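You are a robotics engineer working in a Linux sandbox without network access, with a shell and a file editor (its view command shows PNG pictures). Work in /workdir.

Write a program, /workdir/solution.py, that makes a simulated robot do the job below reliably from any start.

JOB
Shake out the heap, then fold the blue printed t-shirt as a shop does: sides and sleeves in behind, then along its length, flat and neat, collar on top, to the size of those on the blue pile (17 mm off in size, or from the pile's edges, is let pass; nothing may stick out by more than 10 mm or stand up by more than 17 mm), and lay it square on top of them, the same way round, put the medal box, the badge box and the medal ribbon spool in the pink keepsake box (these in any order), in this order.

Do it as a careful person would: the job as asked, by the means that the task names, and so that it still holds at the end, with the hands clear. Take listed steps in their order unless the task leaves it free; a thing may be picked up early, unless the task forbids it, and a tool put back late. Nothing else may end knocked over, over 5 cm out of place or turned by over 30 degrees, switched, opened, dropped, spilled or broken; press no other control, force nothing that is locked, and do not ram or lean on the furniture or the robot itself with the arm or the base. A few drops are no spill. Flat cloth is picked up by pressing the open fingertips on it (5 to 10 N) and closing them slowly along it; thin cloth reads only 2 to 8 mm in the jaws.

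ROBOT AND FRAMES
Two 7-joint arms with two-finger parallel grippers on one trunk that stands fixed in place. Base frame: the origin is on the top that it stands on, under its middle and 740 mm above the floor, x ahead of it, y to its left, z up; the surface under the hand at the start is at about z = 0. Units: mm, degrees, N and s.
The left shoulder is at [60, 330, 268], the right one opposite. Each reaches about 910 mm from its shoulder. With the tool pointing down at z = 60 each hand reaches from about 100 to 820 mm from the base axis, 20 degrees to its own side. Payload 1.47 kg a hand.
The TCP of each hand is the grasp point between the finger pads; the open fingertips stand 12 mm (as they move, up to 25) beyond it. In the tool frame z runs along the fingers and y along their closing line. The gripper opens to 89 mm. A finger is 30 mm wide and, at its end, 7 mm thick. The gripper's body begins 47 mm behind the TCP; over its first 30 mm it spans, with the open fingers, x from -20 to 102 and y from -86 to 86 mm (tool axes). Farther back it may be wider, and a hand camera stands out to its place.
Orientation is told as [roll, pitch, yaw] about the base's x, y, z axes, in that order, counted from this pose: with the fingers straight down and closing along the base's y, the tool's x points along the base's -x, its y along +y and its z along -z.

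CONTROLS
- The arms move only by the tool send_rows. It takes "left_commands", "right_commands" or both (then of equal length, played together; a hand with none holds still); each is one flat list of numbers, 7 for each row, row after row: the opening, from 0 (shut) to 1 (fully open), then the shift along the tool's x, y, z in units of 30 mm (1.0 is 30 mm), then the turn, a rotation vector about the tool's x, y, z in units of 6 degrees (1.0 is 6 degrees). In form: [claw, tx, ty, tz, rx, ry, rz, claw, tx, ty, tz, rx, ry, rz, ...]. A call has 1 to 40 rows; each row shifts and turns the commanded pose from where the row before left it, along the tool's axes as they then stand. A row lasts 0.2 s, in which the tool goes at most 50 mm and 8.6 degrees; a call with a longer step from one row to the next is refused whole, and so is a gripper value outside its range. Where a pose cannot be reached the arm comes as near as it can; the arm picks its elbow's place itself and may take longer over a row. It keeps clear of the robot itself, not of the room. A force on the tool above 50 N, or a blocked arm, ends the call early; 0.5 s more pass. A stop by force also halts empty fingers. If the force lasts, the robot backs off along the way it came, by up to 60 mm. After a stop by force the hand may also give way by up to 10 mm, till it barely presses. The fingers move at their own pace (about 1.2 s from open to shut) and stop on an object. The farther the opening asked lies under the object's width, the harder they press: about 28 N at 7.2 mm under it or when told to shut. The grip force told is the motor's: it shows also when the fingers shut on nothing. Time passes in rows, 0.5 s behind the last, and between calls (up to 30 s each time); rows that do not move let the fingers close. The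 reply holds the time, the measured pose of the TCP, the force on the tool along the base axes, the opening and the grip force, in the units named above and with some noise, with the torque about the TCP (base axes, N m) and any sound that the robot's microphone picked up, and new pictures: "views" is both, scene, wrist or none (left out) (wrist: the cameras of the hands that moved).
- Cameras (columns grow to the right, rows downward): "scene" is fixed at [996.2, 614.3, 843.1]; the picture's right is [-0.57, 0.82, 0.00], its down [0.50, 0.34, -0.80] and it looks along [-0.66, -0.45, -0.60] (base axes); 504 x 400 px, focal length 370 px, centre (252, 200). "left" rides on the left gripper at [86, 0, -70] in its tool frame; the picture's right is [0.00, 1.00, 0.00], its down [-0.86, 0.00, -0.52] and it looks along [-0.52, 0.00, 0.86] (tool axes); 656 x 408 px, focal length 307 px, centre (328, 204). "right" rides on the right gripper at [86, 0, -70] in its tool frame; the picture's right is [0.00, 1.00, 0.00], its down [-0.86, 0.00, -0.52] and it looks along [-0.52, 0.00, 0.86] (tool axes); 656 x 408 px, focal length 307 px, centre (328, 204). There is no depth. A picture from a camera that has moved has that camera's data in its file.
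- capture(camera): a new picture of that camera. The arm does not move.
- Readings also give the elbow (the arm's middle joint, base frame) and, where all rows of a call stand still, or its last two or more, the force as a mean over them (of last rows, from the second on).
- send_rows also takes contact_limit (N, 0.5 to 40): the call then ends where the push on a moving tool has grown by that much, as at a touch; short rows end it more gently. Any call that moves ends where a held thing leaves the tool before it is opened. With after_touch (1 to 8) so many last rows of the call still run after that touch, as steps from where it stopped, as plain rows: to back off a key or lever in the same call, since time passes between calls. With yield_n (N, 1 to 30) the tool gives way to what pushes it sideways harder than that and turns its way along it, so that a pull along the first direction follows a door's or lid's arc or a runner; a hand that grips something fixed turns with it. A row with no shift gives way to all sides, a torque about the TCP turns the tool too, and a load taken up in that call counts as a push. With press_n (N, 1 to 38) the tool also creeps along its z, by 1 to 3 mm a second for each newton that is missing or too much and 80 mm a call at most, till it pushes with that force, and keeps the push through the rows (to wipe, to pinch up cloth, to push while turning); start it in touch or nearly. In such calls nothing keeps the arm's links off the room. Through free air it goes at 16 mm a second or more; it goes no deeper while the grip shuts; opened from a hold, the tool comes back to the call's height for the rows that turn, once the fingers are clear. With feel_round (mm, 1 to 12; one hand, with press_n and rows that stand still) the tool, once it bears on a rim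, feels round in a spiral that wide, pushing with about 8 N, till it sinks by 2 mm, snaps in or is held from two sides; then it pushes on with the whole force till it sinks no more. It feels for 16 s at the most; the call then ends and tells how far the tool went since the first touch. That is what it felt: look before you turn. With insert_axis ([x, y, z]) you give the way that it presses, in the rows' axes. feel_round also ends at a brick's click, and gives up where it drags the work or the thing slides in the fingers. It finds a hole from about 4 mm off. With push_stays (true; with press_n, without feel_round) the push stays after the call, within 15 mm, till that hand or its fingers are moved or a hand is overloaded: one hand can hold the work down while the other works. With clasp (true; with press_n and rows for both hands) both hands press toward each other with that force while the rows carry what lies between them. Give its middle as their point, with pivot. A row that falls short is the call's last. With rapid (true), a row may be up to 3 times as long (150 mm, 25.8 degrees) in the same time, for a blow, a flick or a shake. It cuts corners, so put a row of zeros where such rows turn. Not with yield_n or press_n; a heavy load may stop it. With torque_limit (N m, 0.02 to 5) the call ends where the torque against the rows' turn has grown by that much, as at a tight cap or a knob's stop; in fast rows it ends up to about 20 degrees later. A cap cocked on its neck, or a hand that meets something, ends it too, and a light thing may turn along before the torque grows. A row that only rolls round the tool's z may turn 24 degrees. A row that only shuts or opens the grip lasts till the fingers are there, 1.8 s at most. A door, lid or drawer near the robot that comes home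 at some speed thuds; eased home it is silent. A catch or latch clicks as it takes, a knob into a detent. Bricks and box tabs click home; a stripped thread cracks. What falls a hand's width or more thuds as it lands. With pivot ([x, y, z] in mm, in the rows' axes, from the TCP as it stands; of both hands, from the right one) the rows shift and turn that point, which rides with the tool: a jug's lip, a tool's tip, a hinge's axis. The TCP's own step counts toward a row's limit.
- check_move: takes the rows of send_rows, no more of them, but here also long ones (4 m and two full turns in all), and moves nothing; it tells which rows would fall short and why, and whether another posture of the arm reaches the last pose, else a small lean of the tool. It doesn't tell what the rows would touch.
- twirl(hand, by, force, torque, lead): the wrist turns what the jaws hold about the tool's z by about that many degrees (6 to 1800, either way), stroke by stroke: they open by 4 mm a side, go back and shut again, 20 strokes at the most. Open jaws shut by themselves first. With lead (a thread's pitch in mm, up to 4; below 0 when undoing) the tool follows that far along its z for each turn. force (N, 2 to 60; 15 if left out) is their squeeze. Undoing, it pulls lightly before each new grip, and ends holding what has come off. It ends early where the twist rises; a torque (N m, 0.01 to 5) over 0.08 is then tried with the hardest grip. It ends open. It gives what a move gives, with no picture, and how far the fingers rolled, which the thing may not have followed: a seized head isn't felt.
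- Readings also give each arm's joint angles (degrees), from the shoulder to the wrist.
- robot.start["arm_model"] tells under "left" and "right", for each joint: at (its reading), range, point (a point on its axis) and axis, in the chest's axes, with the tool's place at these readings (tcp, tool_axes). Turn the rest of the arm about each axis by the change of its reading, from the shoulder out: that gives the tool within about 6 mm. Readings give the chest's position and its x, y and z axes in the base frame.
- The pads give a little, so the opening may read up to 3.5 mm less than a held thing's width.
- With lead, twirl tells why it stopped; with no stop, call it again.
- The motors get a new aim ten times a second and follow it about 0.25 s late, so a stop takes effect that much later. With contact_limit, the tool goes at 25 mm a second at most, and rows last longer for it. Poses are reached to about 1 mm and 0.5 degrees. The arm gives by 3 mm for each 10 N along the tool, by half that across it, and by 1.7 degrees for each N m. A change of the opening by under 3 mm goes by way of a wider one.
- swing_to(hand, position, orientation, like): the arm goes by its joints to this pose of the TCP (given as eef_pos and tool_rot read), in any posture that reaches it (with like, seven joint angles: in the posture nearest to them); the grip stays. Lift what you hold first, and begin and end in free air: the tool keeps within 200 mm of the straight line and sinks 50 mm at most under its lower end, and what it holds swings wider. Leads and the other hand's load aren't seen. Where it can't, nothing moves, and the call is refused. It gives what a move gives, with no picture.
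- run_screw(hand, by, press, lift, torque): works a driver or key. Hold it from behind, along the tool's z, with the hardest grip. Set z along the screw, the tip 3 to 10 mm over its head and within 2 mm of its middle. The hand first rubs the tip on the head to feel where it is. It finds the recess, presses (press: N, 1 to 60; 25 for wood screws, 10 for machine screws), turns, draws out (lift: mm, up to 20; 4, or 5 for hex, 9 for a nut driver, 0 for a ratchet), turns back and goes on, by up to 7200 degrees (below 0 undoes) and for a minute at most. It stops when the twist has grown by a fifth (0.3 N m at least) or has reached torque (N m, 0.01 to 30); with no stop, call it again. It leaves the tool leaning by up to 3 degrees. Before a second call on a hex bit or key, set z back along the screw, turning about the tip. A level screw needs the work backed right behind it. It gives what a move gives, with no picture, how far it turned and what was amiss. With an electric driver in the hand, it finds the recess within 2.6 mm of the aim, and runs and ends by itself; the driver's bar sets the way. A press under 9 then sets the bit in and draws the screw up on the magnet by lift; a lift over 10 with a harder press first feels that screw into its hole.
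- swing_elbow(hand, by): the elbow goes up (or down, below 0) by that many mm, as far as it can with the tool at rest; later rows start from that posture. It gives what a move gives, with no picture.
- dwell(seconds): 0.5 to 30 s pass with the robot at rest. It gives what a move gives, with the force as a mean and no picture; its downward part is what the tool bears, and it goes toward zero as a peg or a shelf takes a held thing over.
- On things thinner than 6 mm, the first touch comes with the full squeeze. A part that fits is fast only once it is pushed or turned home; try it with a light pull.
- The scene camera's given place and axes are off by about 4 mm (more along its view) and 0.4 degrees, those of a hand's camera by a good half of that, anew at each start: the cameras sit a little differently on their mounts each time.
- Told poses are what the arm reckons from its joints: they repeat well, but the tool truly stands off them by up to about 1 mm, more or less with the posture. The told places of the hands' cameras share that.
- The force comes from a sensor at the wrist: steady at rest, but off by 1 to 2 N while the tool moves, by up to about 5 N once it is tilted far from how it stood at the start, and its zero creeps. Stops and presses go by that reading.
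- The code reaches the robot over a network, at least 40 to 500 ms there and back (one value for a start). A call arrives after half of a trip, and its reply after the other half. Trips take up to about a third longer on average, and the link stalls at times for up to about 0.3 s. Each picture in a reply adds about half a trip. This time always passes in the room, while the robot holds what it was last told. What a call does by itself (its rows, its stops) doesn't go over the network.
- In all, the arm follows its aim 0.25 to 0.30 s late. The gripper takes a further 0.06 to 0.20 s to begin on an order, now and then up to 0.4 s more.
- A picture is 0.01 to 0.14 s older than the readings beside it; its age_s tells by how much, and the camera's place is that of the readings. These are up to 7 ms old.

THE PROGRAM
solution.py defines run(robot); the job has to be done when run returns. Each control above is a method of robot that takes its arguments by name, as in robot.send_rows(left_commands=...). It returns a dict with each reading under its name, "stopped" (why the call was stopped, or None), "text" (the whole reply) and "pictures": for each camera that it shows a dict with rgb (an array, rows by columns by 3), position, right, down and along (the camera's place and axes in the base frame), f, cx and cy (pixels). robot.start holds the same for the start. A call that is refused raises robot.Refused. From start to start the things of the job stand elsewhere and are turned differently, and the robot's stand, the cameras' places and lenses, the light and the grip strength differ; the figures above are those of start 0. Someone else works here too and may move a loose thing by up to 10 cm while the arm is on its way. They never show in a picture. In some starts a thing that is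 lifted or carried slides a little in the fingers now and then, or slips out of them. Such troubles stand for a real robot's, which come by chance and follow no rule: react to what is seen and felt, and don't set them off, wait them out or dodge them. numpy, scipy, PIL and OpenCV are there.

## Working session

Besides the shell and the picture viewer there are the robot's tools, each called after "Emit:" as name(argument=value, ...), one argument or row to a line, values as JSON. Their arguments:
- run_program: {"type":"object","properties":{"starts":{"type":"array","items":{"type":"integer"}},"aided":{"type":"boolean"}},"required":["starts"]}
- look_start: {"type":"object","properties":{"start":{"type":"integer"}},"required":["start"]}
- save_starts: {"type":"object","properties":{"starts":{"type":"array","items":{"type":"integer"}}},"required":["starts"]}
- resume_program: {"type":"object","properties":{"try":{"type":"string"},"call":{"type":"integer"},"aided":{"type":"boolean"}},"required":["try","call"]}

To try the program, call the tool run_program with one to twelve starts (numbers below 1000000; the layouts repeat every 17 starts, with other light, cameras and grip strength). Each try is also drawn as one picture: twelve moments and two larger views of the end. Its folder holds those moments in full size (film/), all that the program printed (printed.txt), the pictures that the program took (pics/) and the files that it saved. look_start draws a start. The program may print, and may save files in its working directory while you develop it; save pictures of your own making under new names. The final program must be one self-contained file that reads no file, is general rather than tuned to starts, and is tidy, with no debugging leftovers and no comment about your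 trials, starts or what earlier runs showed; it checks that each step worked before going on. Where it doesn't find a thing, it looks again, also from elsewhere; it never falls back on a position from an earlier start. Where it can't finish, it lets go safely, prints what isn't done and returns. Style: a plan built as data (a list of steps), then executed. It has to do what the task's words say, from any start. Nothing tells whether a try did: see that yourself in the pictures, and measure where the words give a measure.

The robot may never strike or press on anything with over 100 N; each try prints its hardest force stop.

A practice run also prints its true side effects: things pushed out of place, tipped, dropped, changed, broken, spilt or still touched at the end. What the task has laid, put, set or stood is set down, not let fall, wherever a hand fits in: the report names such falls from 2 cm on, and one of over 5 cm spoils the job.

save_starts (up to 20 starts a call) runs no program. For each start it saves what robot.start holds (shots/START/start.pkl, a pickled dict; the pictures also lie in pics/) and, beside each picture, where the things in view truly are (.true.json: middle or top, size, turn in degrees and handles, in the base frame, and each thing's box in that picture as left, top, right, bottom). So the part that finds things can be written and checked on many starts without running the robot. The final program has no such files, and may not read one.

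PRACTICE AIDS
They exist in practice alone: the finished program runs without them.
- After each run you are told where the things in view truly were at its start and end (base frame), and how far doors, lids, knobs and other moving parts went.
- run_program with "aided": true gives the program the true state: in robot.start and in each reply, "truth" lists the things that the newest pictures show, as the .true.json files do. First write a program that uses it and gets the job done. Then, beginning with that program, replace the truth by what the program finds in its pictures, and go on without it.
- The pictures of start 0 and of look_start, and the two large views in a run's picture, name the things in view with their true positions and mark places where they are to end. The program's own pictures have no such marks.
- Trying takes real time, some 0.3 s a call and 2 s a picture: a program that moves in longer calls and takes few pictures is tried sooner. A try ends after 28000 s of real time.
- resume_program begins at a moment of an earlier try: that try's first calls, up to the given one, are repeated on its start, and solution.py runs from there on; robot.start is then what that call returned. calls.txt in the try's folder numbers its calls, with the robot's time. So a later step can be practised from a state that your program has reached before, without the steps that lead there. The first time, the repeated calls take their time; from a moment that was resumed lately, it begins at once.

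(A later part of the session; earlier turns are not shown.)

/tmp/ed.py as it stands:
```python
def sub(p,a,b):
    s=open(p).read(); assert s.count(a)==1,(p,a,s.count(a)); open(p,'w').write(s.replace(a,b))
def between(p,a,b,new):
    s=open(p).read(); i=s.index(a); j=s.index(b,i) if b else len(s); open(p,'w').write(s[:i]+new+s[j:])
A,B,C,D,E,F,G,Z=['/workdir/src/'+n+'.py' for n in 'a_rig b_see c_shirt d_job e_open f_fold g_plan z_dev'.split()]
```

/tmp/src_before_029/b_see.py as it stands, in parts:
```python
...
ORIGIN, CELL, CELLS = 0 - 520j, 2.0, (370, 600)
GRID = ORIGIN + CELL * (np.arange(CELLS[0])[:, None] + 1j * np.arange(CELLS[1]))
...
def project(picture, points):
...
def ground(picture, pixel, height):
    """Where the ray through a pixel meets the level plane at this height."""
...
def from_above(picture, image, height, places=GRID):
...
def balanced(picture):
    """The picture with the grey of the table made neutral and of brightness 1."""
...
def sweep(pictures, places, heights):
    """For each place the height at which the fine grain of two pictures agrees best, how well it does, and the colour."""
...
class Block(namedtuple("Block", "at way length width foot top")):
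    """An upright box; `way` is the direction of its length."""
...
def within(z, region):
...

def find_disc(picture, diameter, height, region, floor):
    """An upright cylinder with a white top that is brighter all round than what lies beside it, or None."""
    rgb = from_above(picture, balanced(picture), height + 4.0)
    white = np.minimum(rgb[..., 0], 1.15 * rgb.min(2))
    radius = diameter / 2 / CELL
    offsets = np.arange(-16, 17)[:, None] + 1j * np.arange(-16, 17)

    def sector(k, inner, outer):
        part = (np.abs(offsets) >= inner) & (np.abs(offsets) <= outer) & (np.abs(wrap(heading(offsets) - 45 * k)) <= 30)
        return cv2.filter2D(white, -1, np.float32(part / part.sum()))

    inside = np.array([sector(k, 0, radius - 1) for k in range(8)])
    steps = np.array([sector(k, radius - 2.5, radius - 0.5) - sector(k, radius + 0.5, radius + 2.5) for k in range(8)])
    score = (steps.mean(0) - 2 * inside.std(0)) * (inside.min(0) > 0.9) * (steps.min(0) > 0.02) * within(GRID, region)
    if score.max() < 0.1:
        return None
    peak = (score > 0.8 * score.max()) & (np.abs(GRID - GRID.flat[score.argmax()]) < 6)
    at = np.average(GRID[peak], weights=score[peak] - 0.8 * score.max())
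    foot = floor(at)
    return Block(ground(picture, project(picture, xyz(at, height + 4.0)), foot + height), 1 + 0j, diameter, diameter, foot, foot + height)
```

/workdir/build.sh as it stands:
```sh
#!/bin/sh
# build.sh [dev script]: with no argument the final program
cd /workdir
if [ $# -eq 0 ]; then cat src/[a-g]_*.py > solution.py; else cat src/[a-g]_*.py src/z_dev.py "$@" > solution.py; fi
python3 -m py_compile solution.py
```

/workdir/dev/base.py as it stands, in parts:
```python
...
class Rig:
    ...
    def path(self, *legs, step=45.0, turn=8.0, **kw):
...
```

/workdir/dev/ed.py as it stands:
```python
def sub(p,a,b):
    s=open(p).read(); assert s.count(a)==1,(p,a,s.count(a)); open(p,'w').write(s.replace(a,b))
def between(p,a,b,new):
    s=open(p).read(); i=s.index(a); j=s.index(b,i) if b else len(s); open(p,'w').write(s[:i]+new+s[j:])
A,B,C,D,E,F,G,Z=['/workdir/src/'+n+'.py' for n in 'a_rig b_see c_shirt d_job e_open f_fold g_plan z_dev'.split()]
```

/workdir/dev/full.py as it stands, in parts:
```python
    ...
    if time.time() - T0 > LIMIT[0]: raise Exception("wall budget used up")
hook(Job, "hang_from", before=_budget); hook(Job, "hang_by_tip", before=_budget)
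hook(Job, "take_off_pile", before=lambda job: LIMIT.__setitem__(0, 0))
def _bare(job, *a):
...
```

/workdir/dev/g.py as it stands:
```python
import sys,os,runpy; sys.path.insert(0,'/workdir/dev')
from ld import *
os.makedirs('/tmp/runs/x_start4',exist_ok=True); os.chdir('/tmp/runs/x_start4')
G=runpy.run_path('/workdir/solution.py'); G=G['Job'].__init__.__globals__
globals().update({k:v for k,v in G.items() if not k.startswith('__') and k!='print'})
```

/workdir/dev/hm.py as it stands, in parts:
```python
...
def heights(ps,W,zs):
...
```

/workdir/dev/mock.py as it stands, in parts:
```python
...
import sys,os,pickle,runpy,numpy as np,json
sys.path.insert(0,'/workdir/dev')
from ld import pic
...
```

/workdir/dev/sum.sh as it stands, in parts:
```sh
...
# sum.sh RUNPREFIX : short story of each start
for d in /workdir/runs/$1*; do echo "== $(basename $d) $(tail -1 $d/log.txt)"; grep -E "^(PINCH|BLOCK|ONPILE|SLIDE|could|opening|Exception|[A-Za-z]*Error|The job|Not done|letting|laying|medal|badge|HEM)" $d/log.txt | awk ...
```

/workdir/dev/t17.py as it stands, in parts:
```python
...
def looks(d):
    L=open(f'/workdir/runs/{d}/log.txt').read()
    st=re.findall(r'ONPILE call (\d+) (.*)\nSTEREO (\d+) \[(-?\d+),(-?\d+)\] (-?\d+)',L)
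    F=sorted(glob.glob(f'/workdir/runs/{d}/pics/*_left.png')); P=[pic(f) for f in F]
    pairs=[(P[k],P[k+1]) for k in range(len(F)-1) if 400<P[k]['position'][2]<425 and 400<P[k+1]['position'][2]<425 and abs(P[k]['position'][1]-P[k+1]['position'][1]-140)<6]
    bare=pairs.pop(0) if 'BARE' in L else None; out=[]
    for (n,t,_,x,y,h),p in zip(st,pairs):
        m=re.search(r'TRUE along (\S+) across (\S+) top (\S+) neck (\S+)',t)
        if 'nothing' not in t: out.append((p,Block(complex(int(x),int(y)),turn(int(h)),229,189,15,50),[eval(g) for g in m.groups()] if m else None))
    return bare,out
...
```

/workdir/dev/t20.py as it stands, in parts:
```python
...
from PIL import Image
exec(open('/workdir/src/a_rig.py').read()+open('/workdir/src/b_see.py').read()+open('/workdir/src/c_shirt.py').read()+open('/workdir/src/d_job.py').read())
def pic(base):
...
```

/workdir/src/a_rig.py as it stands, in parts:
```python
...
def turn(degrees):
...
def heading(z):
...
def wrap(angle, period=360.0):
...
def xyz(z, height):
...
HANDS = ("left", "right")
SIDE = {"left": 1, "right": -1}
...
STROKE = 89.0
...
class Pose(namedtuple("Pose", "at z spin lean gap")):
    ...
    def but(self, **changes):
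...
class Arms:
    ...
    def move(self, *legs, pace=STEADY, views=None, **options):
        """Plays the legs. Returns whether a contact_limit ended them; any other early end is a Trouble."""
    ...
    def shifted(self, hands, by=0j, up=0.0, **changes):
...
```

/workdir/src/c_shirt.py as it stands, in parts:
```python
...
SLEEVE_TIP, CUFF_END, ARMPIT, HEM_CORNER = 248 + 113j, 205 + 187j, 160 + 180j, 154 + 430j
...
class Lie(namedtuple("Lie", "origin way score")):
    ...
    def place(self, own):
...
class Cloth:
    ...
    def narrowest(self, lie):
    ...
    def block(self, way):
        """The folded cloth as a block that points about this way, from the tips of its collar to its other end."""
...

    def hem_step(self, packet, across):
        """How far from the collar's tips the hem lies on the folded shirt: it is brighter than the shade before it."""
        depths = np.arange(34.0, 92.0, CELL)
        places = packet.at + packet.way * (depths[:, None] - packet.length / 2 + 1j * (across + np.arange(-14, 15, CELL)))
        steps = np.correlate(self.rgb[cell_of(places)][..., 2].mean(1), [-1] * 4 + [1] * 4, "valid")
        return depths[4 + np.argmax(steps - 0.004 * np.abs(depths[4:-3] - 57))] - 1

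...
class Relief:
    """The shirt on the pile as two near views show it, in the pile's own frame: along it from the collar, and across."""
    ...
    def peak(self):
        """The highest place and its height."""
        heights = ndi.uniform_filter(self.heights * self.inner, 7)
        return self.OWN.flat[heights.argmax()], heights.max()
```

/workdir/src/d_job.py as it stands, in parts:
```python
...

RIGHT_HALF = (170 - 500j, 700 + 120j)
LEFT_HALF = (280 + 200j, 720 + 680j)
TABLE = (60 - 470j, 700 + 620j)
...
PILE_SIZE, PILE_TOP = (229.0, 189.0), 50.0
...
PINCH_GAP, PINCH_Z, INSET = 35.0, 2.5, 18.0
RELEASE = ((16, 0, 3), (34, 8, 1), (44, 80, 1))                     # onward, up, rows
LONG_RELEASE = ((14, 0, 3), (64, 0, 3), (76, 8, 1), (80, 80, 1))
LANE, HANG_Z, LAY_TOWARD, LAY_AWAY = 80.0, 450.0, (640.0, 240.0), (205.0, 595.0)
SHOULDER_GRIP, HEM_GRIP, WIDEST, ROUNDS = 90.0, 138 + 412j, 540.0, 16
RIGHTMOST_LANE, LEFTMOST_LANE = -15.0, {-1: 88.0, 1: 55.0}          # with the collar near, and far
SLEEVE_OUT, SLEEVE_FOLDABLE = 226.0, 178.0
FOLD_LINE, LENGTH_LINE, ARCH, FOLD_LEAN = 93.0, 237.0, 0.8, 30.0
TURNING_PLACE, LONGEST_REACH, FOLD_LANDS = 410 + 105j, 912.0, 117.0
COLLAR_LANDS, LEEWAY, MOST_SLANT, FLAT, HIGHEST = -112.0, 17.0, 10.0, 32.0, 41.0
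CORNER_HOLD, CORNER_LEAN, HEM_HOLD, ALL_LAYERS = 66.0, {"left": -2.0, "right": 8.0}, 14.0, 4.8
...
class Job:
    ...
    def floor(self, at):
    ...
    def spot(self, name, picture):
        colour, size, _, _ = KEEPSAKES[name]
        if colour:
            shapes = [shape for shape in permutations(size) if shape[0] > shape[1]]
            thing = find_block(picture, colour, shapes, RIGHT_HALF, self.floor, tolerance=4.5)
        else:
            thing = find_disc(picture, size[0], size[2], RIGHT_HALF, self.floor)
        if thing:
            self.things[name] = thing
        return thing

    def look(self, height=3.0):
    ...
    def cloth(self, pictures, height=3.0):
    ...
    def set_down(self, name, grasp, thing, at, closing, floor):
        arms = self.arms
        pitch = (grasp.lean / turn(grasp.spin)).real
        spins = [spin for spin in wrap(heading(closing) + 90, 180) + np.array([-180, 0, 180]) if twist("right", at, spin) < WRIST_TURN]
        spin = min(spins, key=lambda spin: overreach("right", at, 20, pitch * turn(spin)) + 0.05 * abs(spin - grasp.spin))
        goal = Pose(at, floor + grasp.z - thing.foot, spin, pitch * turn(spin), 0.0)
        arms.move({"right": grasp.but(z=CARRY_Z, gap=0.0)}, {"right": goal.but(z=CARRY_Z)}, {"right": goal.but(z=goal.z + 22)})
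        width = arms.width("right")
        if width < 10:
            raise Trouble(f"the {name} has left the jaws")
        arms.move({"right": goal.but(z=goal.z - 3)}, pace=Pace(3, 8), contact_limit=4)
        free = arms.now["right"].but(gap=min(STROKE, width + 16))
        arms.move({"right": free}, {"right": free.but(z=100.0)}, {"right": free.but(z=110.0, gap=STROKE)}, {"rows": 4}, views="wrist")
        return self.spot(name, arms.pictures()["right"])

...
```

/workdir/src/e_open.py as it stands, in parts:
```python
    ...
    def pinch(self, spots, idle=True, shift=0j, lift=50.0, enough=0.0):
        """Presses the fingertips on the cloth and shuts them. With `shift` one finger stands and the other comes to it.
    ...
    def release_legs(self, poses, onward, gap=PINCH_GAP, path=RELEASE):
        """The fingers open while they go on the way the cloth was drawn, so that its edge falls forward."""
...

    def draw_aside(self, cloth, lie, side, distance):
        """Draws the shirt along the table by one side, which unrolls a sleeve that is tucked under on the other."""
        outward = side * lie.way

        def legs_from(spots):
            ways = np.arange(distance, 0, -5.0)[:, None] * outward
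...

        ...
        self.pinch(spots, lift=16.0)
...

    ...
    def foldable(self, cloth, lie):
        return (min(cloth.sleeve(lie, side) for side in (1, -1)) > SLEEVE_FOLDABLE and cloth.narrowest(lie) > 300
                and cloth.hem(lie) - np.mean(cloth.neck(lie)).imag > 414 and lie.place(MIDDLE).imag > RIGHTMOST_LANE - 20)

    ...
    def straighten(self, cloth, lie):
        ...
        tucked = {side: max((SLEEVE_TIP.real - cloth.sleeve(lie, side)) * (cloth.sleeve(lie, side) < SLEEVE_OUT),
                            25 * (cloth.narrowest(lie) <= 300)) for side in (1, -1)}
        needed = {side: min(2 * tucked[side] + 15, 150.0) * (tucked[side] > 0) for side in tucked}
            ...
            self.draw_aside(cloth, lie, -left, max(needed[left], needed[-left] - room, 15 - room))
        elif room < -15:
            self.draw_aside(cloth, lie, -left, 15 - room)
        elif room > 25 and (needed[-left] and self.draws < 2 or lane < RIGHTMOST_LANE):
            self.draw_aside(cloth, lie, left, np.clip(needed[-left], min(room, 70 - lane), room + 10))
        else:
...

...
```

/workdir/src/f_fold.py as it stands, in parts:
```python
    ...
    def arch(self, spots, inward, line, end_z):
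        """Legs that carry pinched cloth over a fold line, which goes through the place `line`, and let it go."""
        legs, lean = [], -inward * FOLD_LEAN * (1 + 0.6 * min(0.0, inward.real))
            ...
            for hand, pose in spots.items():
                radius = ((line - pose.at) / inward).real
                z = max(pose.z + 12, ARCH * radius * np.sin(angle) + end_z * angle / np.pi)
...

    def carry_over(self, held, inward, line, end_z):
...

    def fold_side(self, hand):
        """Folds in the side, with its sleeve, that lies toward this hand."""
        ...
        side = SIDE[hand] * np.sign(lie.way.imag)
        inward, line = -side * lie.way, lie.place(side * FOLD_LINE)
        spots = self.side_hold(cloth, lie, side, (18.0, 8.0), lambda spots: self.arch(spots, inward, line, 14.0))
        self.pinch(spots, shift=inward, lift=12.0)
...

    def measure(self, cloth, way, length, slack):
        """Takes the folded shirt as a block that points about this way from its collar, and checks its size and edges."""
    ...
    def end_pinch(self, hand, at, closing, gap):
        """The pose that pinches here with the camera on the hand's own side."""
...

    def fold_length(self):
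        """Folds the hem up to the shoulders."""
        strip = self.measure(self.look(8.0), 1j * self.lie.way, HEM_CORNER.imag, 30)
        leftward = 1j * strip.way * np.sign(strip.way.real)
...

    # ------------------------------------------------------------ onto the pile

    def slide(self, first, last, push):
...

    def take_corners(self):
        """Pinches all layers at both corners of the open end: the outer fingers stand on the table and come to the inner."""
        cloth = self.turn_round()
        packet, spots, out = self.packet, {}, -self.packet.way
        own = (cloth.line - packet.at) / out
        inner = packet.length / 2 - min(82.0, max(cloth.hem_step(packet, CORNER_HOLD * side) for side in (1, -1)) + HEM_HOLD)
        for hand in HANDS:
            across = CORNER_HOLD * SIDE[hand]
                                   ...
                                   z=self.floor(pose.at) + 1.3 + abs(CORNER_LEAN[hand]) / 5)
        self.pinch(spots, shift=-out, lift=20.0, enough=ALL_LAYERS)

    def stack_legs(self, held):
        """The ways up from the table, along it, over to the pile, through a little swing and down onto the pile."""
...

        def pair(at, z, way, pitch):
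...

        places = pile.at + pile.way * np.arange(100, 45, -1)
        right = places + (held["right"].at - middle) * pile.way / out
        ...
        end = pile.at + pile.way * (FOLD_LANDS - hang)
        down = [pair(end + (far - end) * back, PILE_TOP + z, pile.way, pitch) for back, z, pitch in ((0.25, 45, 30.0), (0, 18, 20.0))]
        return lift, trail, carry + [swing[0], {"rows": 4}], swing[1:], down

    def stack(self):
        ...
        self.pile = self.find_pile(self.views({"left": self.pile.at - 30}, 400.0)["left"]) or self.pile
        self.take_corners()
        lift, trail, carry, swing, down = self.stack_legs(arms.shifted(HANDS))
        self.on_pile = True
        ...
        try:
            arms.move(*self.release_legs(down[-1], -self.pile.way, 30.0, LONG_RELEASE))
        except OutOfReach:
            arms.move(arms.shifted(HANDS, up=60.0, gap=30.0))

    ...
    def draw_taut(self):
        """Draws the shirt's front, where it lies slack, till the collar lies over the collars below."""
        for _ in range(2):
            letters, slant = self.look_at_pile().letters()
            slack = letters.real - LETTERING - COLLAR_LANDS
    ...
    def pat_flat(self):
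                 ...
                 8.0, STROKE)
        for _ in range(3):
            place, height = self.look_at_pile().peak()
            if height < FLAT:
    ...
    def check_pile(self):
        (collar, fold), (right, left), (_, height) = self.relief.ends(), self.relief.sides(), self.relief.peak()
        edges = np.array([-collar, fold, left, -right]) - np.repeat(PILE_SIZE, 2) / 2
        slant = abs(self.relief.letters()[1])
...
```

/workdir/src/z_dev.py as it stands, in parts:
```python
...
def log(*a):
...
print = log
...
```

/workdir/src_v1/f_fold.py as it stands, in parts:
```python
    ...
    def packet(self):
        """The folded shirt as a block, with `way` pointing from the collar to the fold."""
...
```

```bash
cd /workdir && python3 - <<'E'
import pickle,numpy as np
F,R=pickle.load(open('/tmp/disc2.pkl','rb'))
print([ (f[14:17],f[23:26],np.round(r[0][2]),round(float(r[0][1]),2),round(float(r[0][0]),2)) for f,r in zip(F,R) if 0.12<r[0][1]<0.3])
d={}
for f,r in zip(F,R):
    if r[0][1]>=0.3: d.setdefault(f[14:17],[]).append((int(f[23:26]),int(r[0][2].real),int(r[0][2].imag),round(float(r[0][0]),1)))
for k,v in d.items(): print(k,v[:3],len(v),max(x[3] for x in v))
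E
```

```text
[('213', '036', np.complex128(688-498j), 0.15, 0.3), ('221', '186', np.complex128(556-496j), 0.14, 0.4), ('221', '196', np.complex128(552-498j), 0.14, 0.4), ('307', '001', np.complex128(372-464j), 0.12, 0.4), ('307', '112', np.complex128(406-106j), 0.13, 0.36), ('307', '113', np.complex128(406-106j), 0.13, 0.37), ('309', '036', np.complex128(632-488j), 0.17, 0.4), ('312', '042', np.complex128(562-490j), 0.19, 0.4), ('312', '204', np.complex128(560-488j), 0.2, 0.38), ('313', '035', np.complex128(556-490j), 0.12, 0.4), ('315', '218', np.complex128(546-46j), 0.18, -0.0), ('315', '227', np.complex128(544-42j), 0.13, -0.0), ('315', '246', np.complex128(570-216j), 0.21, 0.4)]
213 [(43, 560, -434, 0.0), (44, 560, -434, 0.0), (47, 562, -434, 0.0)] 32 0.0
311 [(222, 492, -280, 0.4)] 1 0.4
```

```bash
cd /workdir && for s in 307 309 311 312 313 314 315 316 317 319 320; do echo -n "$s "; grep "^ONPILE" runs/030_start$s/log.txt | grep -v nothing | awk -v s=$s '{l[NR]=$0} END{print NR}'; grep -E "^ONPILE|^STEP (pat|have)" runs/030_start$s/log.txt | awk '/STEP have/{exit} /STEP pat/{p=1;next} p' | sed 's/ONPILE call //' | sed -n '1p;$p' | cut -c1-170; done; cat dev/t17.py | head -40
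```

```text
307 7
138 ends [-105,114] L 219 sides [-91,96] W 188 letters [-3,0] 4 peak [98,59] 56 med 28 TRUE along [-118,112] across [-95,97] top 27 neck [-103,1]
157 ends [-104,115] L 219 sides [-86,94] W 180 letters [-2,0] 4 peak [99,61] 55 med 27 TRUE along [-117,112] across [-94,97] top 28 neck [-102,2]
309 6
118 ends [-111,111] L 222 sides [-96,104] W 200 letters [0,3] 5 peak [18,81] 40 med 32 TRUE along [-110,114] across [-94,103] top 29 neck [-106,2]
136 ends [-106,114] L 219 sides [-95,96] W 191 letters [3,4] 6 peak [86,-64] 36 med 32 TRUE along [-90,114] across [-95,105] top 24 neck [-105,2]
311 6
144 ends [-108,109] L 217 sides [-94,96] W 189 letters [-2,-2] 6 peak [85,-68] 33 med 28 TRUE along [-104,119] across [-96,101] top 27 neck [-100,-11]
164 ends [-106,111] L 217 sides [-89,96] W 185 letters [3,-4] 6 peak [-8,30] 35 med 28 TRUE along [-95,113] across [-97,101] top 25 neck [-96,-11]
312 7
130 ends [-103,108] L 211 sides [-91,96] W 188 letters [-1,6] 3 peak [62,38] 34 med 26 TRUE along [-97,117] across [-97,92] top 27 neck [-98,1]
148 ends [-101,110] L 211 sides [-91,95] W 186 letters [2,6] 3 peak [36,34] 33 med 27 TRUE along [-96,118] across [-101,91] top 25 neck [-96,1]
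313 6
129 ends [-104,113] L 217 sides [-92,100] W 192 letters [-2,4] 4 peak [51,58] 39 med 30 TRUE along [-97,116] across [-96,99] top 27 neck [-98,-1]
148 ends [-103,115] L 218 sides [-94,98] W 191 letters [1,2] 4 peak [51,52] 35 med 28 TRUE along [-96,114] across [-97,99] top 25 neck [-97,-2]
314 4
167 ends [-109,107] L 216 sides [-99,90] W 189 letters [-5,6] -1 peak [-9,-1] 33 med 24 TRUE along [-98,116] across [-112,84] top 30 neck [-96,11]
173 ends [-110,108] L 218 sides [-99,89] W 188 letters [-5,6] -1 peak [-4,-4] 30 med 24 TRUE along [-98,116] across [-112,84] top 28 neck [-96,10]
315 6
130 ends [-110,102] L 213 sides [-86,98] W 184 letters [-8,-2] 2 peak [-1,-34] 36 med 30 TRUE along [-111,106] across [-90,97] top 29 neck [-103,-6]
147 ends [-110,102] L 213 sides [-84,96] W 180 letters [-8,-2] 2 peak [5,-31] 37 med 30 TRUE along [-112,106] across [-92,96] top 29 neck [-103,-6]
316 7
135 ends [-105,109] L 214 sides [-84,86] W 170 letters [-1,5] 3 peak [62,32] 41 med 32 TRUE along [-86,116] across [-82,83] top 34 neck [-101,-7]
153 ends [-100,111] L 211 sides [-90,88] W 178 letters [2,4] 1 peak [59,44] 39 med 30 TRUE along [-90,116] across [-85,83] top 29 neck [-100,-6]
317 7
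173 ends [-101,99] L 200 sides [-92,98] W 190 letters [4,-2] 1 peak [42,49] 41 med 26 TRUE along [-86,107] across [-96,90] top 35 neck [-92,2]
191 ends [-100,100] L 200 sides [-92,99] W 191 letters [8,-1] 1 peak [32,40] 38 med 24 TRUE along [-84,111] across [-96,92] top 32 neck [-89,3]
319 7
115 ends [-103,94] L 197 sides [-101,96] W 198 letters [2,-3] 0 peak [80,41] 49 med 33 TRUE along [-91,106] across [-101,89] top 37 neck [-97,-1]
134 ends [-101,101] L 202 sides [-100,98] W 198 letters [7,1] -1 peak [54,49] 43 med 33 TRUE along [-91,108] across [-100,98] top 32 neck [-96,3]
320 6
141 ends [-103,116] L 219 sides [-95,86] W 181 letters [-1,-7] -3 peak [-46,-41] 44 med 30 TRUE along [-78,120] across [-100,103] top 39 neck [-67,10]
159 ends [-106,116] L 221 sides [-98,86] W 184 letters [-3,-10] -3 peak [18,-5] 39 med 28 TRUE along [-79,119] across [-101,102] top 32 neck [-92,12]
"""t17.py COLS K run... : K-th stereo look (after laying), textured at swept heights, with the truth"""
from g import *
import re
def looks(d):
    L=open(f'/workdir/runs/{d}/log.txt').read()
    st=re.findall(r'ONPILE call (\d+) (.*)\nSTEREO (\d+) \[(-?\d+),(-?\d+)\] (-?\d+)',L)
    F=sorted(glob.glob(f'/workdir/runs/{d}/pics/*_left.png')); P=[pic(f) for f in F]
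    pairs=[(P[k],P[k+1]) for k in range(len(F)-1) if 400<P[k]['position'][2]<425 and 400<P[k+1]['position'][2]<425 and abs(P[k]['position'][1]-P[k+1]['position'][1]-140)<6]
    bare=pairs.pop(0) if 'BARE' in L else None; out=[]
    for (n,t,_,x,y,h),p in zip(st,pairs):
        m=re.search(r'TRUE along (\S+) across (\S+) top (\S+) neck (\S+)',t)
        if 'nothing' not in t: out.append((p,Block(complex(int(x),int(y)),turn(int(h)),229,189,15,50),[eval(g) for g in m.groups()] if m else None))
    return bare,out
if __name__=='__main__':
  ims=[]
  for d in sys.argv[3:]:
    bare,out=looks(d)
    for K in sys.argv[2].split(','):
      P,pile,T=out[int(K) if K!='b' else 0]; P=bare if K=='b' else P
      own=np.arange(-150,150,.8)[:,None]+1j*np.arange(-130,130,.8)
      hh=np.interp(own.real,(-110,-60,90,115),(54,68,74,64)) if K!='b' else 50.
      v=[from_above(p,p['rgb'],hh,pile.at+pile.way*own) for p in P]
      im=np.where((own.imag>0)[...,None],v[0],v[1]); im=np.ascontiguousarray(np.uint8(np.clip(im*1.25,0,255)))
      px=lambda z:(int((z.imag+130)/.8),int((z.real+150)/.8))
      cv2.rectangle(im,px(-114.5-94.5j),px(114.5+94.5j),(255,255,0),1)
      if T and K!='b': cv2.rectangle(im,px(complex(T[0][0],T[1][0])),px(complex(T[0][1],T[1][1])),(255,0,0),1); cv2.circle(im,px(complex(*T[3])),3,(255,0,0),-1)
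      ims.append(label(im,f"{d[9:]} {K} top {T[2] if T else ''}"))
  sheet(ims,int(sys.argv[1]))
```

```bash
cd /workdir && ./build.sh dev/full.py && cat > dev/t22.py <<'E'
from t17 import *
import pickle
from multiprocessing import Pool
def one(d):
    bare,out=looks(d); res=[]
    for P,pile,T in out:
        if not T: continue
        h,ag,rgb=sweep(P,pile.at+pile.way*Relief.OWN,pile.top+np.arange(-45.,56.,1.5))
        r=Relief(P,pile); res.append((d,r.heights.astype('f4'),r.mask,ag.astype('f4'),T[2]))
    return res
D=[os.path.basename(d) for d in sorted(glob.glob('/workdir/runs/030_*'))]
with Pool(2) as P: R=sum(P.map(one,D),[])
pickle.dump(R,open('/tmp/relief.pkl','wb'))
E
cd dev && sed -i 's/^from t17 import \*/import os\nfrom t17 import */' t22.py && time python3 t22.py && python3 - <<'E'
import pickle,numpy as np
from scipy import ndimage as ndi
R=pickle.load(open('/tmp/relief.pkl','rb')); print(len(R))
T=np.array([r[4] for r in R])
for er in (5,10,14):
  for ag in (.42,.55):
    for w in (7,13,19):
        v=np.array([ndi.median_filter((r[1]*(ndi.binary_erosion(r[2],iterations=er)&(r[3]>ag)))[::2,::2],w//2+1).max() for r in R])
        d=v-T; print(er,ag,w,'bias %.1f sd %.1f min %.0f max %.0f corr %.2f'%(d.mean(),d.std(),d.min(),d.max(),np.corrcoef(v,T)[0,1]))
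print(np.sort(T))
E
```

```text
69
5 0.42 7 bias 2.8 sd 7.7 min -8 max 28 corr 0.55
5 0.42 13 bias 1.0 sd 5.9 min -15 max 28 corr 0.68
5 0.42 19 bias -0.4 sd 3.4 min -15 max 4 corr 0.88
5 0.55 7 bias 2.2 sd 7.3 min -15 max 28 corr 0.56
5 0.55 13 bias 0.8 sd 5.3 min -15 max 22 corr 0.73
5 0.55 19 bias -0.5 sd 3.5 min -15 max 4 corr 0.88
10 0.42 7 bias 2.3 sd 7.1 min -8 max 28 corr 0.61
10 0.42 13 bias 0.5 sd 4.7 min -15 max 22 corr 0.78
10 0.42 19 bias -0.4 sd 3.5 min -15 max 4 corr 0.88
10 0.55 7 bias 2.1 sd 7.4 min -15 max 28 corr 0.56
10 0.55 13 bias 0.5 sd 4.6 min -15 max 21 corr 0.79
10 0.55 19 bias -0.5 sd 3.5 min -15 max 4 corr 0.88
14 0.42 7 bias 2.0 sd 7.4 min -15 max 28 corr 0.55
14 0.42 13 bias -0.1 sd 3.4 min -15 max 4 corr 0.89
14 0.42 19 bias -0.5 sd 3.6 min -15 max 4 corr 0.87
14 0.55 7 bias 1.5 sd 6.6 min -15 max 28 corr 0.62
14 0.55 13 bias -0.1 sd 3.4 min -15 max 4 corr 0.89
14 0.55 19 bias -0.6 sd 3.6 min -15 max 4 corr 0.87
[24 24 25 25 25 25 25 25 25 26 27 27 27 27 27 27 27 28 28 28 28 28 29 29
 29 29 29 29 29 30 32 32 32 32 32 32 33 33 33 33 33 33 33 34 34 34 34 34
 35 35 35 36 36 37 37 39 39 41 42 42 43 44 45 46 47 50 51 54 54]
real	0m27.235s
user	0m51.059s
sys	0m1.458s
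```

```bash
cd /workdir && grep -E "^LIE|^PINCH|^opening|^could" runs/030_start310/log.txt | sed -E 's/^LIE \[\(([0-9]+), (-?[0-9]+)\)[^]]*\]/LIE \1 \2/; s/^PINCH ([a-z_]+) .*/   -> \1/' | cut -c1-150 | tr '\n' '~' | sed 's/~   ->/ ->/g' | tr '~' '\n'; for s in 307 309 311 312 313 314 315 316 317 319 320; do echo -n "$s: "; grep -E "^PINCH" runs/030_start$s/log.txt | awk '{printf "%s ", substr($2,1,9)}' | sed 's/hang_by_t/T/g; s/hang_from/H/g; s/draw_asid/D/g; s/fold_side/F/g; s/fold_leng/L/g; s/take_corn/C/g;s/take_off_/X/g'; grep -E "^STEP fold one|^STEP put the medal box|^END" runs/030_start$s/log.txt | sed -E 's/.*call ([0-9]+) t.*/c\1/' | tr '\n' ' '; echo; done
```

```text
LIE 198 -23 [537,-49] down beyond 0 neck 0 hem 167 ext [[0,161],[0,228],[0,0],[0,0],[0,0]] -> hang_by_tip -> hang_by_tip
LIE 476 -88 [36,136] down beyond 89 neck 0 hem 432 ext [[0,0],[265,0],[160,165],[148,156],[142,154]] -> hang_from
LIE 693 -86 [194,86] down beyond 0 neck [[49,-2],[-51,3]] hem 412 ext [[165,165],[181,228],[155,158],[153,157],[148,155]] -> draw_aside
LIE 929 -87 [201,-60] down beyond 0 neck [[46,-4],[-53,3]] hem 430 ext [[170,163],[180,239],[151,159],[142,160],[139,155]] -> draw_aside
LIE 996 -86 [201,87] down beyond 0 neck [[56,3],[-46,7]] hem 429 ext [[178,170],[191,234],[158,157],[155,150],[150,140]] -> hang_from
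LIE 681 -89 [187,94] down beyond 0 neck [[55,1],[-46,2]] hem 428 ext [[178,168],[194,189],[158,158],[156,158],[151,155]] -> draw_aside
LIE 1005 -88 [188,-44] down beyond 0 neck [[50,-7],[-53,0]] hem 433 ext [[181,168],[190,204],[157,159],[154,154],[154,156]] -> draw_aside
LIE 1044 -90 [182,107] down beyond 0 neck [[60,-1],[-40,0]] hem 432 ext [[184,175],[197,187],[160,160],[158,158],[154,154]] -> draw_aside
LIE 885 -89 [185,60] down beyond 4 neck [[50,-9],[-46,1]] hem 432 ext [[181,172],[187,205],[154,158],[151,155],[145,153]] -> hang_from
LIE 704 -90 [186,103] down beyond 0 neck [[57,2],[-43,4]] hem 425 ext [[182,168],[196,194],[157,159],[156,158],[155,152]] -> draw_aside
LIE 979 -90 [186,-37] down beyond 0 neck [[49,-5],[-53,3]] hem 431 ext [[184,169],[185,241],[158,160],[151,159],[139,151]] -> draw_aside
LIE 1058 -89 [194,103] down beyond 0 neck [[54,0],[-47,4]] hem 431 ext [[183,176],[191,227],[159,163],[157,159],[156,144]] -> draw_aside
LIE 963 -89 [192,59] down beyond 0 neck [[52,-5],[-45,5]] hem 433 ext [[184,169],[185,234],[157,159],[149,159],[140,151]] -> hang_from
LIE 675 -90 [188,103] down beyond 0 neck [[57,2],[-43,2]] hem 427 ext [[183,170],[196,184],[157,159],[158,158],[153,152]] -> draw_aside
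LIE 983 -88 [189,-48] down beyond 27 neck [[43,-8],[-57,-1]] hem 434 ext [[184,174],[185,241],[159,159],[157,155],[150,146]] -> draw_aside
LIE 1042 -89 [189,105] down beyond 0 neck [[54,0],[-45,1]] hem 434 ext [[184,182],[197,225],[158,163],[156,158],[156,148]] -> draw_aside
could not shake the shirt out and lay it flat: the shirt would not lie flat
LIE 1105 -88 [191,57] down beyond 0 neck [[46,-6],[-50,3]] hem 434 ext [[185,174],[189,236],[160,161],[158,158],[152,152]]
307: T T H H H D D F F L C X c84 END t 485.1 wall 5592 
309: T T H D D D F F L C c69 c136 END t 415.6 wall 4288 
311: T T H H H H D D F F L C c90 c164 END t 524.5 wall 5234 
312: T T H H H D D F F L C X c81 END t 463.1 wall 5369 
313: T T H H H D D F F L C c81 c148 END t 425.9 wall 4480 
314: T T H H H T T H H D D D F F L C c118 c173 END t 559.1 wall 5642 
315: T T H H H D D F F L C c84 c147 END t 583.9 wall 5380 
316: T T H H H D D F F L C X c83 END t 468.3 wall 5630 
317: T T H H D D F F L C X c127 END t 542.9 wall 4847 
319: T T H D D F F L C X c67 END t 382.8 wall 4883 
320: T T H H D D H D D F F L C c90 c159 END t 536.8 wall 5459 
```

```bash
cd /workdir && for r in 018 019 020 021 022 023 024 025 026 027 028 029 030; do echo -n "$r n=$(ls -d runs/${r}_* 2>/dev/null | wc -l): "; cat runs/${r}_*/log.txt 2>/dev/null | grep "^END" | awk '{printf "%d/%d ", $3,$5}'; echo; done
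```

```text
018 n=1: 399/470 
019 n=1: 388/371 
020 n=1: 257/80 
021 n=1: 409/842 
022 n=1: 372/998 
023 n=1: 360/294 
024 n=12: 426/3466 385/3204 332/2437 385/3039 376/2653 385/1906 258/2203 399/2995 610/3912 397/3168 369/2899 407/3380 
025 n=1: 420/2265 
026 n=1: 418/538 
027 n=12: 601/4937 485/4082 628/5128 435/3861 436/3594 313/3007 435/3720 493/4070 494/4392 496/4387 512/3994 293/3355 
028 n=1: 110/195 
029 n=3: 151/236 167/261 151/245 
030 n=12: 485/5592 415/4288 376/4189 524/5234 463/5369 425/4480 559/5642 583/5380 468/5630 542/4847 382/4883 536/5459 
```

```bash
cd /workdir && cp -r src /tmp/src_before_031 && cat > /tmp/e.py <<'E'
import sys
sys.path.insert(0,'/workdir/dev')
from ed import *
s=open('/workdir/src/b_see.py').read()
s=s[:s.index('def find_disc')]+'''def find_disc(picture, diameter, height, region, floor, expected=None):
    """An upright cylinder whose warm white top stands out all round, rather one at the expected place; or None."""
    rgb = from_above(picture, balanced(picture), height + 4.0) + 0.02
    tones = np.log(np.dstack([np.minimum(rgb[..., 0], 1.15 * rgb.min(2)), rgb[..., 0] / rgb[..., 1]]))
    radius = diameter / 2 / CELL
    offsets = np.arange(-16, 17)[:, None] + 1j * np.arange(-16, 17)

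    def sectors(inner, outer):
        ring = (np.abs(offsets) >= inner) & (np.abs(offsets) <= outer)
        parts = [ring & (np.abs(wrap(heading(offsets) - angle)) <= 30) for angle in range(0, 360, 45)]
        return np.moveaxis([cv2.filter2D(tones, -1, np.float32(part / part.sum())) for part in parts], -1, 0)

    light, warmth = sectors(0, radius - 1)
    lighter, warmer = sectors(radius - 2.5, radius - 0.5) - sectors(radius + 0.5, radius + 2.5)
    white = (light.min(0) > -0.1) & (warmth.min(0) > -0.01) & (warmth.max(0) < 0.13)
    score = (lighter + 2 * np.abs(warmer)).min(0) * white * within(GRID, region) * within(GRID, TABLE)
    if score.max() < 0.15:
        return None
    best = np.argmax(score if expected is None else score * (1 + (np.abs(GRID - expected) < 25)))
    weights = np.maximum(score - 0.7 * score.flat[best], 0) * (np.abs(GRID - GRID.flat[best]) < 8)
    at = np.average(GRID, weights=weights)
    foot = floor(at)
    return Block(ground(picture, project(picture, xyz(at, height + 4.0)), foot + height), 1 + 0j, diameter, diameter, foot, foot + height)
'''
s=s.replace(' * within(GRID, region) * within(GRID, TABLE)',' * within(GRID, region)')
s=s.replace('''    if score.max() < 0.15:
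        return None
    best = np.argmax(score if expected is None else score * (1 + (np.abs(GRID - expected) < 25)))
''','''    score *= (score > 0.15) * (1 if expected is None else 1 + (np.abs(GRID - expected) < 25))
    best = score.argmax()
    if score.flat[best] == 0:
        return None
''')
open('/workdir/src/b_see.py','w').write(s)
sub(D,'RIGHT_HALF = (170 - 500j, 700 + 120j)','RIGHT_HALF = (170 - 500j, 700 + 120j)')
sub(D,'''            thing = find_disc(picture, size[0], size[2], RIGHT_HALF, self.floor)
''','''            thing = find_disc(picture, size[0], size[2], TABLE, self.floor, self.things[name].at if name in self.things else None)
''')
sub(D,'''        free = arms.now["right"].but(gap=min(STROKE, width + 16))
        arms.move({"right": free}, {"right": free.but(z=100.0)}''','''        self.things[name] = thing._replace(at=at)
        free = arms.now["right"].but(gap=min(STROKE, width + 16))
        arms.move({"right": free}, {"right": free.but(z=100.0)}''')
E
python3 /tmp/e.py && sed -i 's/size\[2\], TABLE, self.floor/size[2], (RIGHT_HALF[0] + 25j, RIGHT_HALF[1]), self.floor/' src/d_job.py && cat > dev/t21.py <<'E'
import sys,glob,pickle,re
sys.argv=sys.argv[:1]
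exec(open('/workdir/dev/t20.py').read().split("if __name__")[0])
new=find_disc
s=open('/tmp/src_before_031/b_see.py').read(); exec(s[s.index('def find_disc'):]); old=find_disc
from multiprocessing import Pool
def one(f):
    p=pic(f[:-4]); a=old(p,36,26,RIGHT_HALF,lambda at:0.); b=new(p,36,26,(170-475j,700+120j),lambda at:0.)
    return a and a.at, b and b.at
F,R0=pickle.load(open('/tmp/disc2.pkl','rb'))
F=F[::2]; R0=R0[::2]
with Pool(2) as P: R=P.map(one,F)
d=np.array([b-a for (a,b),r in zip(R,R0) if a and b and r[0][0]>.15 and abs(a-b)<20])
print(len(d),np.percentile(abs(d),[50,90,99,100]).round(1),d.mean())
print('missed',sum(1 for (a,b),r in zip(R,R0) if r[0][0]>.15 and not b),'extra',[(f[14:26],np.round(b)) for f,(a,b),r in zip(F,R,R0) if r[0][0]<.15 and b and '213' not in f[14:17]])
E
python3 dev/t21.py
```

```text
217 [0.5 0.9 1.5 1.8] (-0.10413443796137042-0.09151107763896384j)
missed 0 extra [('315/pics/218', np.complex128(546-43j))]
```

```bash
cd /workdir && cat > /tmp/e.py <<'E'
import sys
sys.path.insert(0,'/workdir/dev')
from ed import *
sub(D,'(RIGHT_HALF[0] + 25j, RIGHT_HALF[1])','RIGHT_TOP')
sub(D,'RIGHT_HALF = (170 - 500j, 700 + 120j)','RIGHT_HALF, RIGHT_TOP = (170 - 500j, 700 + 120j), (170 - 475j, 700 + 120j)')
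sub(D,'''LONG_RELEASE = ((14, 0, 3), (64, 0, 3), (76, 8, 1), (80, 80, 1))
''','')
sub(D,'SLEEVE_OUT, SLEEVE_FOLDABLE = 226.0, 178.0','SLEEVE_OUT, SLEEVE_FOLDABLE, BODY_FOLDABLE = 226.0, 178.0, 286.0')
sub(D,'FOLD_LINE, LENGTH_LINE, ARCH, FOLD_LEAN = 93.0, 237.0, 0.8, 30.0','''SIDE_LINE = ((130.0, 400.0), (97.0, 89.0))                          # at these distances from the neck, this far out
LENGTH_LINE, ARCH, FOLD_LEAN = 238.0, 0.8, 30.0''')
sub(D,'TURNING_PLACE, LONGEST_REACH, FOLD_LANDS = 410 + 105j, 912.0, 117.0','TURNING_PLACE, LONGEST_REACH, FOLD_LANDS, LANDING_TURN = 410 + 105j, 912.0, 117.0, -3.0')
sub(D,'COLLAR_LANDS, LEEWAY, MOST_SLANT, FLAT, HIGHEST = -112.0, 17.0, 10.0, 32.0, 41.0','COLLAR_LANDS, LEEWAY, MOST_SLANT, FLAT, HIGHEST = -112.0, 16.0, 10.0, 33.0, 39.0\nHIDDEN_RIM = np.array([5.0, 5.0, 1.0, 1.0])                         # by so much the ends and sides slope out unseen')
# folding
sub(F,'''        """Legs that carry pinched cloth over a fold line, which goes through the place `line`, and let it go."""''',
'''        """Legs that carry pinched cloth over a fold line and let it go; `line` gives a place on it for each place held."""''')
sub(F,'radius = ((line - pose.at) / inward).real','radius = ((line(pose.at) - pose.at) / inward).real')
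sub(F,'''        inward, line = -side * lie.way, lie.place(side * FOLD_LINE)
''','''        inward = -side * lie.way

        def line(at):
            return lie.place(side * np.interp(lie.own(at).imag, *SIDE_LINE))

''')
between(F,'''        strip = self.measure(self.look(8.0)''','''
    # ------------------------------------------------------------ onto the pile''','''        cloth = self.look(8.0)
        strip = self.measure(cloth, 1j * self.lie.way, HEM_CORNER.imag, 30)
        hem, chest = (cloth.middle(strip, along) for along in (strip.length / 2 - 30, 90 - strip.length / 2))
        leftward = 1j * strip.way * np.sign(strip.way.real)
        spots = {}
        for hand in HANDS:
            outward = SIDE[hand] * leftward
            pose = self.end_pinch(hand, strip.at + strip.way * complex(strip.length / 2 - 12, hem) + 64 * outward, strip.way, PINCH_GAP)
            spots[hand] = pose.but(lean=pose.lean - 6 * outward, z=pose.z + 1)
        self.pinch(spots, shift=-strip.way, lift=12.0)
        held = self.arms.shifted(HANDS, by=1j * strip.way * np.clip(chest - hem, -12, 12), up=-12.0)
        self.carry_over(held, -strip.way, lambda at: strip.at + strip.way * (LENGTH_LINE - strip.length / 2), 24.0)
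''')
sub(C,'''    def hem_step(self''','''    def middle(self, block, along):
        """How far to the left of the block's middle line the cloth's middle lies, this far along it."""
        own = (self.line - block.at) / block.way
        across = own.imag[np.abs(own.real - along) < 25]
        return (across.min() + across.max()) / 2

    def hem_step(self''')
sub(F,'''        """Pinches all layers at both corners of the open end: the outer fingers stand on the table and come to the inner."""''',
'''        """Pinches all layers at both corners of the open end: the outer fingers stand on the table and come to the inner.

        Returns how far from that end the cloth is held."""''')
sub(F,'''        inner = packet.length / 2 - min(82.0, max(cloth.hem_step(packet, CORNER_HOLD * side) for side in (1, -1)) + HEM_HOLD)
''','''        hems = [cloth.hem_step(packet, CORNER_HOLD * side) for side in (1, -1)]
        depth = min(82.0, max(min(hems), np.mean(hems) - 5) + HEM_HOLD)
        inner = packet.length / 2 - depth
''')
sub(F,'''        self.pinch(spots, shift=-out, lift=20.0, enough=ALL_LAYERS)
''','''        self.pinch(spots, shift=-out, lift=20.0, enough=ALL_LAYERS)
        return depth
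''')
sub(F,'np.arange(100, 45, -1)','np.arange(70, 45, -1)')
sub(F,'''        down = [pair(end + (far - end) * back, PILE_TOP + z, pile.way, pitch) for back, z, pitch in ((0.25, 45, 30.0), (0, 18, 20.0))]''',
'''        down = [pair(end + (far - end) * back, PILE_TOP + z, pile.way * turn(LANDING_TURN), pitch)
                for back, z, pitch in ((0.25, 45, 30.0), (0, 18, 20.0))]''')
sub(F,'''        self.take_corners()
''','''        depth = self.take_corners()
''')
sub(F,'''        try:
            arms.move(*self.release_legs(down[-1], -self.pile.way, 30.0, LONG_RELEASE))''','''        stroke = ((14, 0, 3), (depth - 2, 0, 3), (depth + 10, 8, 1), (depth + 14, 80, 1))
        try:
            arms.move(*self.release_legs(down[-1], -self.pile.way, 30.0, stroke))''')
sub(F,'''        for _ in range(3):
            place, height''','''        for _ in range(2):
            place, height''')
sub(F,'''np.array([-collar, fold, left, -right]) - np.repeat''','''np.array([-collar, fold, left, -right]) + HIDDEN_RIM - np.repeat''')
sub(C,'''        heights = ndi.uniform_filter(self.heights * self.inner, 7)
        return self.OWN.flat[heights.argmax()], heights.max()''','''        heights = ndi.median_filter((self.heights * self.inner)[::2, ::2], 10)
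        return self.OWN[::2, ::2].flat[ndi.uniform_filter(heights, 5).argmax()], heights.max()''')
# opening
sub(E,'cloth.narrowest(lie) > 300','cloth.narrowest(lie) > BODY_FOLDABLE')
sub(E,'cloth.narrowest(lie) <= 300','cloth.narrowest(lie) <= BODY_FOLDABLE')
sub(E,'elif room < -15:','elif room < -20:')
sub(E,'min(room, 70 - lane), room + 10))','min(room, 70 - lane), room + 2))')
E
python3 /tmp/e.py; cat dev/ed.py; grep -h "^HEM" runs/030_*/log.txt | tr '\n' ' '; echo; grep -h "^BLOCK" runs/030_*/log.txt | awk '$4>350' | cut -c1-90
```

```text
def sub(p,a,b):
    s=open(p).read(); assert s.count(a)==1,(p,a,s.count(a)); open(p,'w').write(s.replace(a,b))
def between(p,a,b,new):
    s=open(p).read(); i=s.index(a); j=s.index(b,i) if b else len(s); open(p,'w').write(s[:i]+new+s[j:])
A,B,C,D,E,F,G,Z=['/workdir/src/'+n+'.py' for n in 'a_rig b_see c_shirt d_job e_open f_fold g_plan z_dev'.split()]
HEM 63.0 HEM 75.0 HEM 65.0 HEM 61.0 HEM 51.0 HEM 47.0 HEM 45.0 HEM 53.0 HEM 41.0 HEM 45.0 HEM 49.0 HEM 79.0 HEM 83.0 HEM 55.0 HEM 59.0 HEM 55.0 HEM 49.0 HEM 45.0 HEM 41.0 HEM 47.0 HEM 75.0 HEM 57.0 
BLOCK [428,74] -7 427 179 beyond 10 widths [179,173,180,190]
BLOCK [402,30] 179 432 179 beyond 9 widths [181,180,180,172]
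BLOCK [420,70] -3 430 181 beyond 8 widths [185,180,182,180]
BLOCK [420,21] -174 432 189 beyond 7 widths [180,184,193,201]
BLOCK [442,65] 180 430 182 beyond 6 widths [182,182,183,186]
BLOCK [427,32] -179 426 177 beyond 16 widths [170,172,181,190]
BLOCK [427,53] 179 431 188 beyond 11 widths [175,180,192,202]
BLOCK [397,84] -2 419 165 beyond 12 widths [164,164,166,178]
BLOCK [425,36] -180 432 183 beyond 8 widths [176,180,184,188]
BLOCK [425,61] -180 425 185 beyond 11 widths [183,186,186,187]
BLOCK [408,74] 1 435 172 beyond 15 widths [164,168,174,186]
```

```bash
cd /workdir && for f in runs/030_*/log.txt runs/027_*/log.txt; do awk '/^STEP fold one/{p=1} /^STEP fold the other/{p=2} p==1&&/^LIE/{match($0,/ext.*/); a=substr($0,RSTART+4)} p==2&&/^LIE/{match($0,/ext.*/); b=substr($0,RSTART+4)} p==2&&/^BLOCK/{print substr(FILENAME,15,3),a,"|",b,"|",$NF; exit}' $f; done
```

```text
307 [[181,179],[237,224],[161,162],[158,160],[152,155]] | [[182,92],[240,85],[160,86],[157,91],[149,94]] | [179,173,180,190]
309 [[181,171],[241,176],[156,154],[152,157],[146,157]] | [[79,176],[83,182],[83,157],[82,158],[85,157]] | [181,180,180,172]
311 [[185,179],[236,229],[160,159],[158,159],[154,154]] | [[185,86],[236,83],[161,85],[156,92],[151,95]] | [185,180,182,180]
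312 [[184,178],[231,237],[162,164],[159,164],[156,163]] | [[88,177],[91,236],[95,160],[97,159],[97,156]] | [180,184,193,201]
313 [[183,179],[232,189],[165,159],[159,160],[153,159]] | [[88,183],[92,187],[91,157],[95,157],[95,155]] | [182,182,183,186]
314 [[180,169],[202,235],[161,159],[157,157],[149,156]] | [[82,171],[85,234],[86,161],[95,156],[93,155]] | [170,172,181,190]
315 [[181,186],[240,185],[160,161],[158,158],[152,154]] | [[90,186],[93,184],[96,161],[100,157],[100,153]] | [175,180,192,202]
316 [[171,190],[217,231],[160,160],[157,157],[154,148]] | [[174,74],[222,78],[162,81],[157,86],[153,89]] | [164,164,166,178]
317 [[185,186],[234,239],[162,162],[160,162],[158,158]] | [[89,185],[92,240],[94,160],[97,157],[98,152]] | [176,180,184,188]
319 [[176,159],[233,199],[162,160],[161,159],[156,159]] | [[85,159],[90,200],[91,159],[94,157],[94,154]] | [183,186,186,187]
320 [[194,168],[209,198],[158,158],[153,157],[151,155]] | [[193,76],[209,77],[159,83],[156,86],[155,93]] | [164,168,174,186]
204 [[177,184],[225,220],[157,156],[155,152],[152,152]] | [[90,189],[88,226],[91,160],[93,154],[96,154]] | [180,174,179,183]
206 [[175,163],[239,228],[156,161],[157,159],[155,151]] | [[92,167],[94,233],[97,163],[98,158],[98,152]] | [173,176,177,187]
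211 [[191,167],[226,241],[159,159],[158,159],[156,159]] | [[86,171],[87,244],[89,159],[90,158],[89,156]] | [183,182,187,187]
212 [[177,173],[229,239],[158,157],[155,156],[153,154]] | [[83,183],[85,243],[86,160],[86,156],[88,154]] | [172,175,176,169]
213 [[163,166],[227,232],[157,157],[162,159],[156,155]] | [[91,160],[101,235],[106,159],[102,160],[100,154]] | [181,185,188,189]
214 [[182,174],[233,223],[156,156],[156,156],[143,157]] | [[183,91],[234,95],[158,100],[160,96],[145,94]] | [183,179,184,184]
215 [[168,163],[245,195],[159,161],[158,158],[158,155]] | [[84,162],[88,196],[91,161],[95,157],[96,154]] | [184,176,176,182]
216 [[184,168],[238,210],[164,161],[161,160],[154,160]] | [[83,170],[90,211],[90,160],[92,157],[95,157]] | [186,184,184,193]
219 [[166,179],[175,206],[157,158],[157,152],[156,149]] | [[170,95],[178,83],[158,86],[158,82],[156,76]] | [188,174,182,174]
220 [[178,189],[242,228],[160,160],[158,159],[155,154]] | [[179,88],[244,88],[160,91],[157,92],[153,95]] | [178,181,187,188]
221 [[177,169],[228,180],[162,161],[160,161],[155,158]] | [[103,181],[95,177],[97,158],[96,158],[95,156]] | [193,188,189,185]
```

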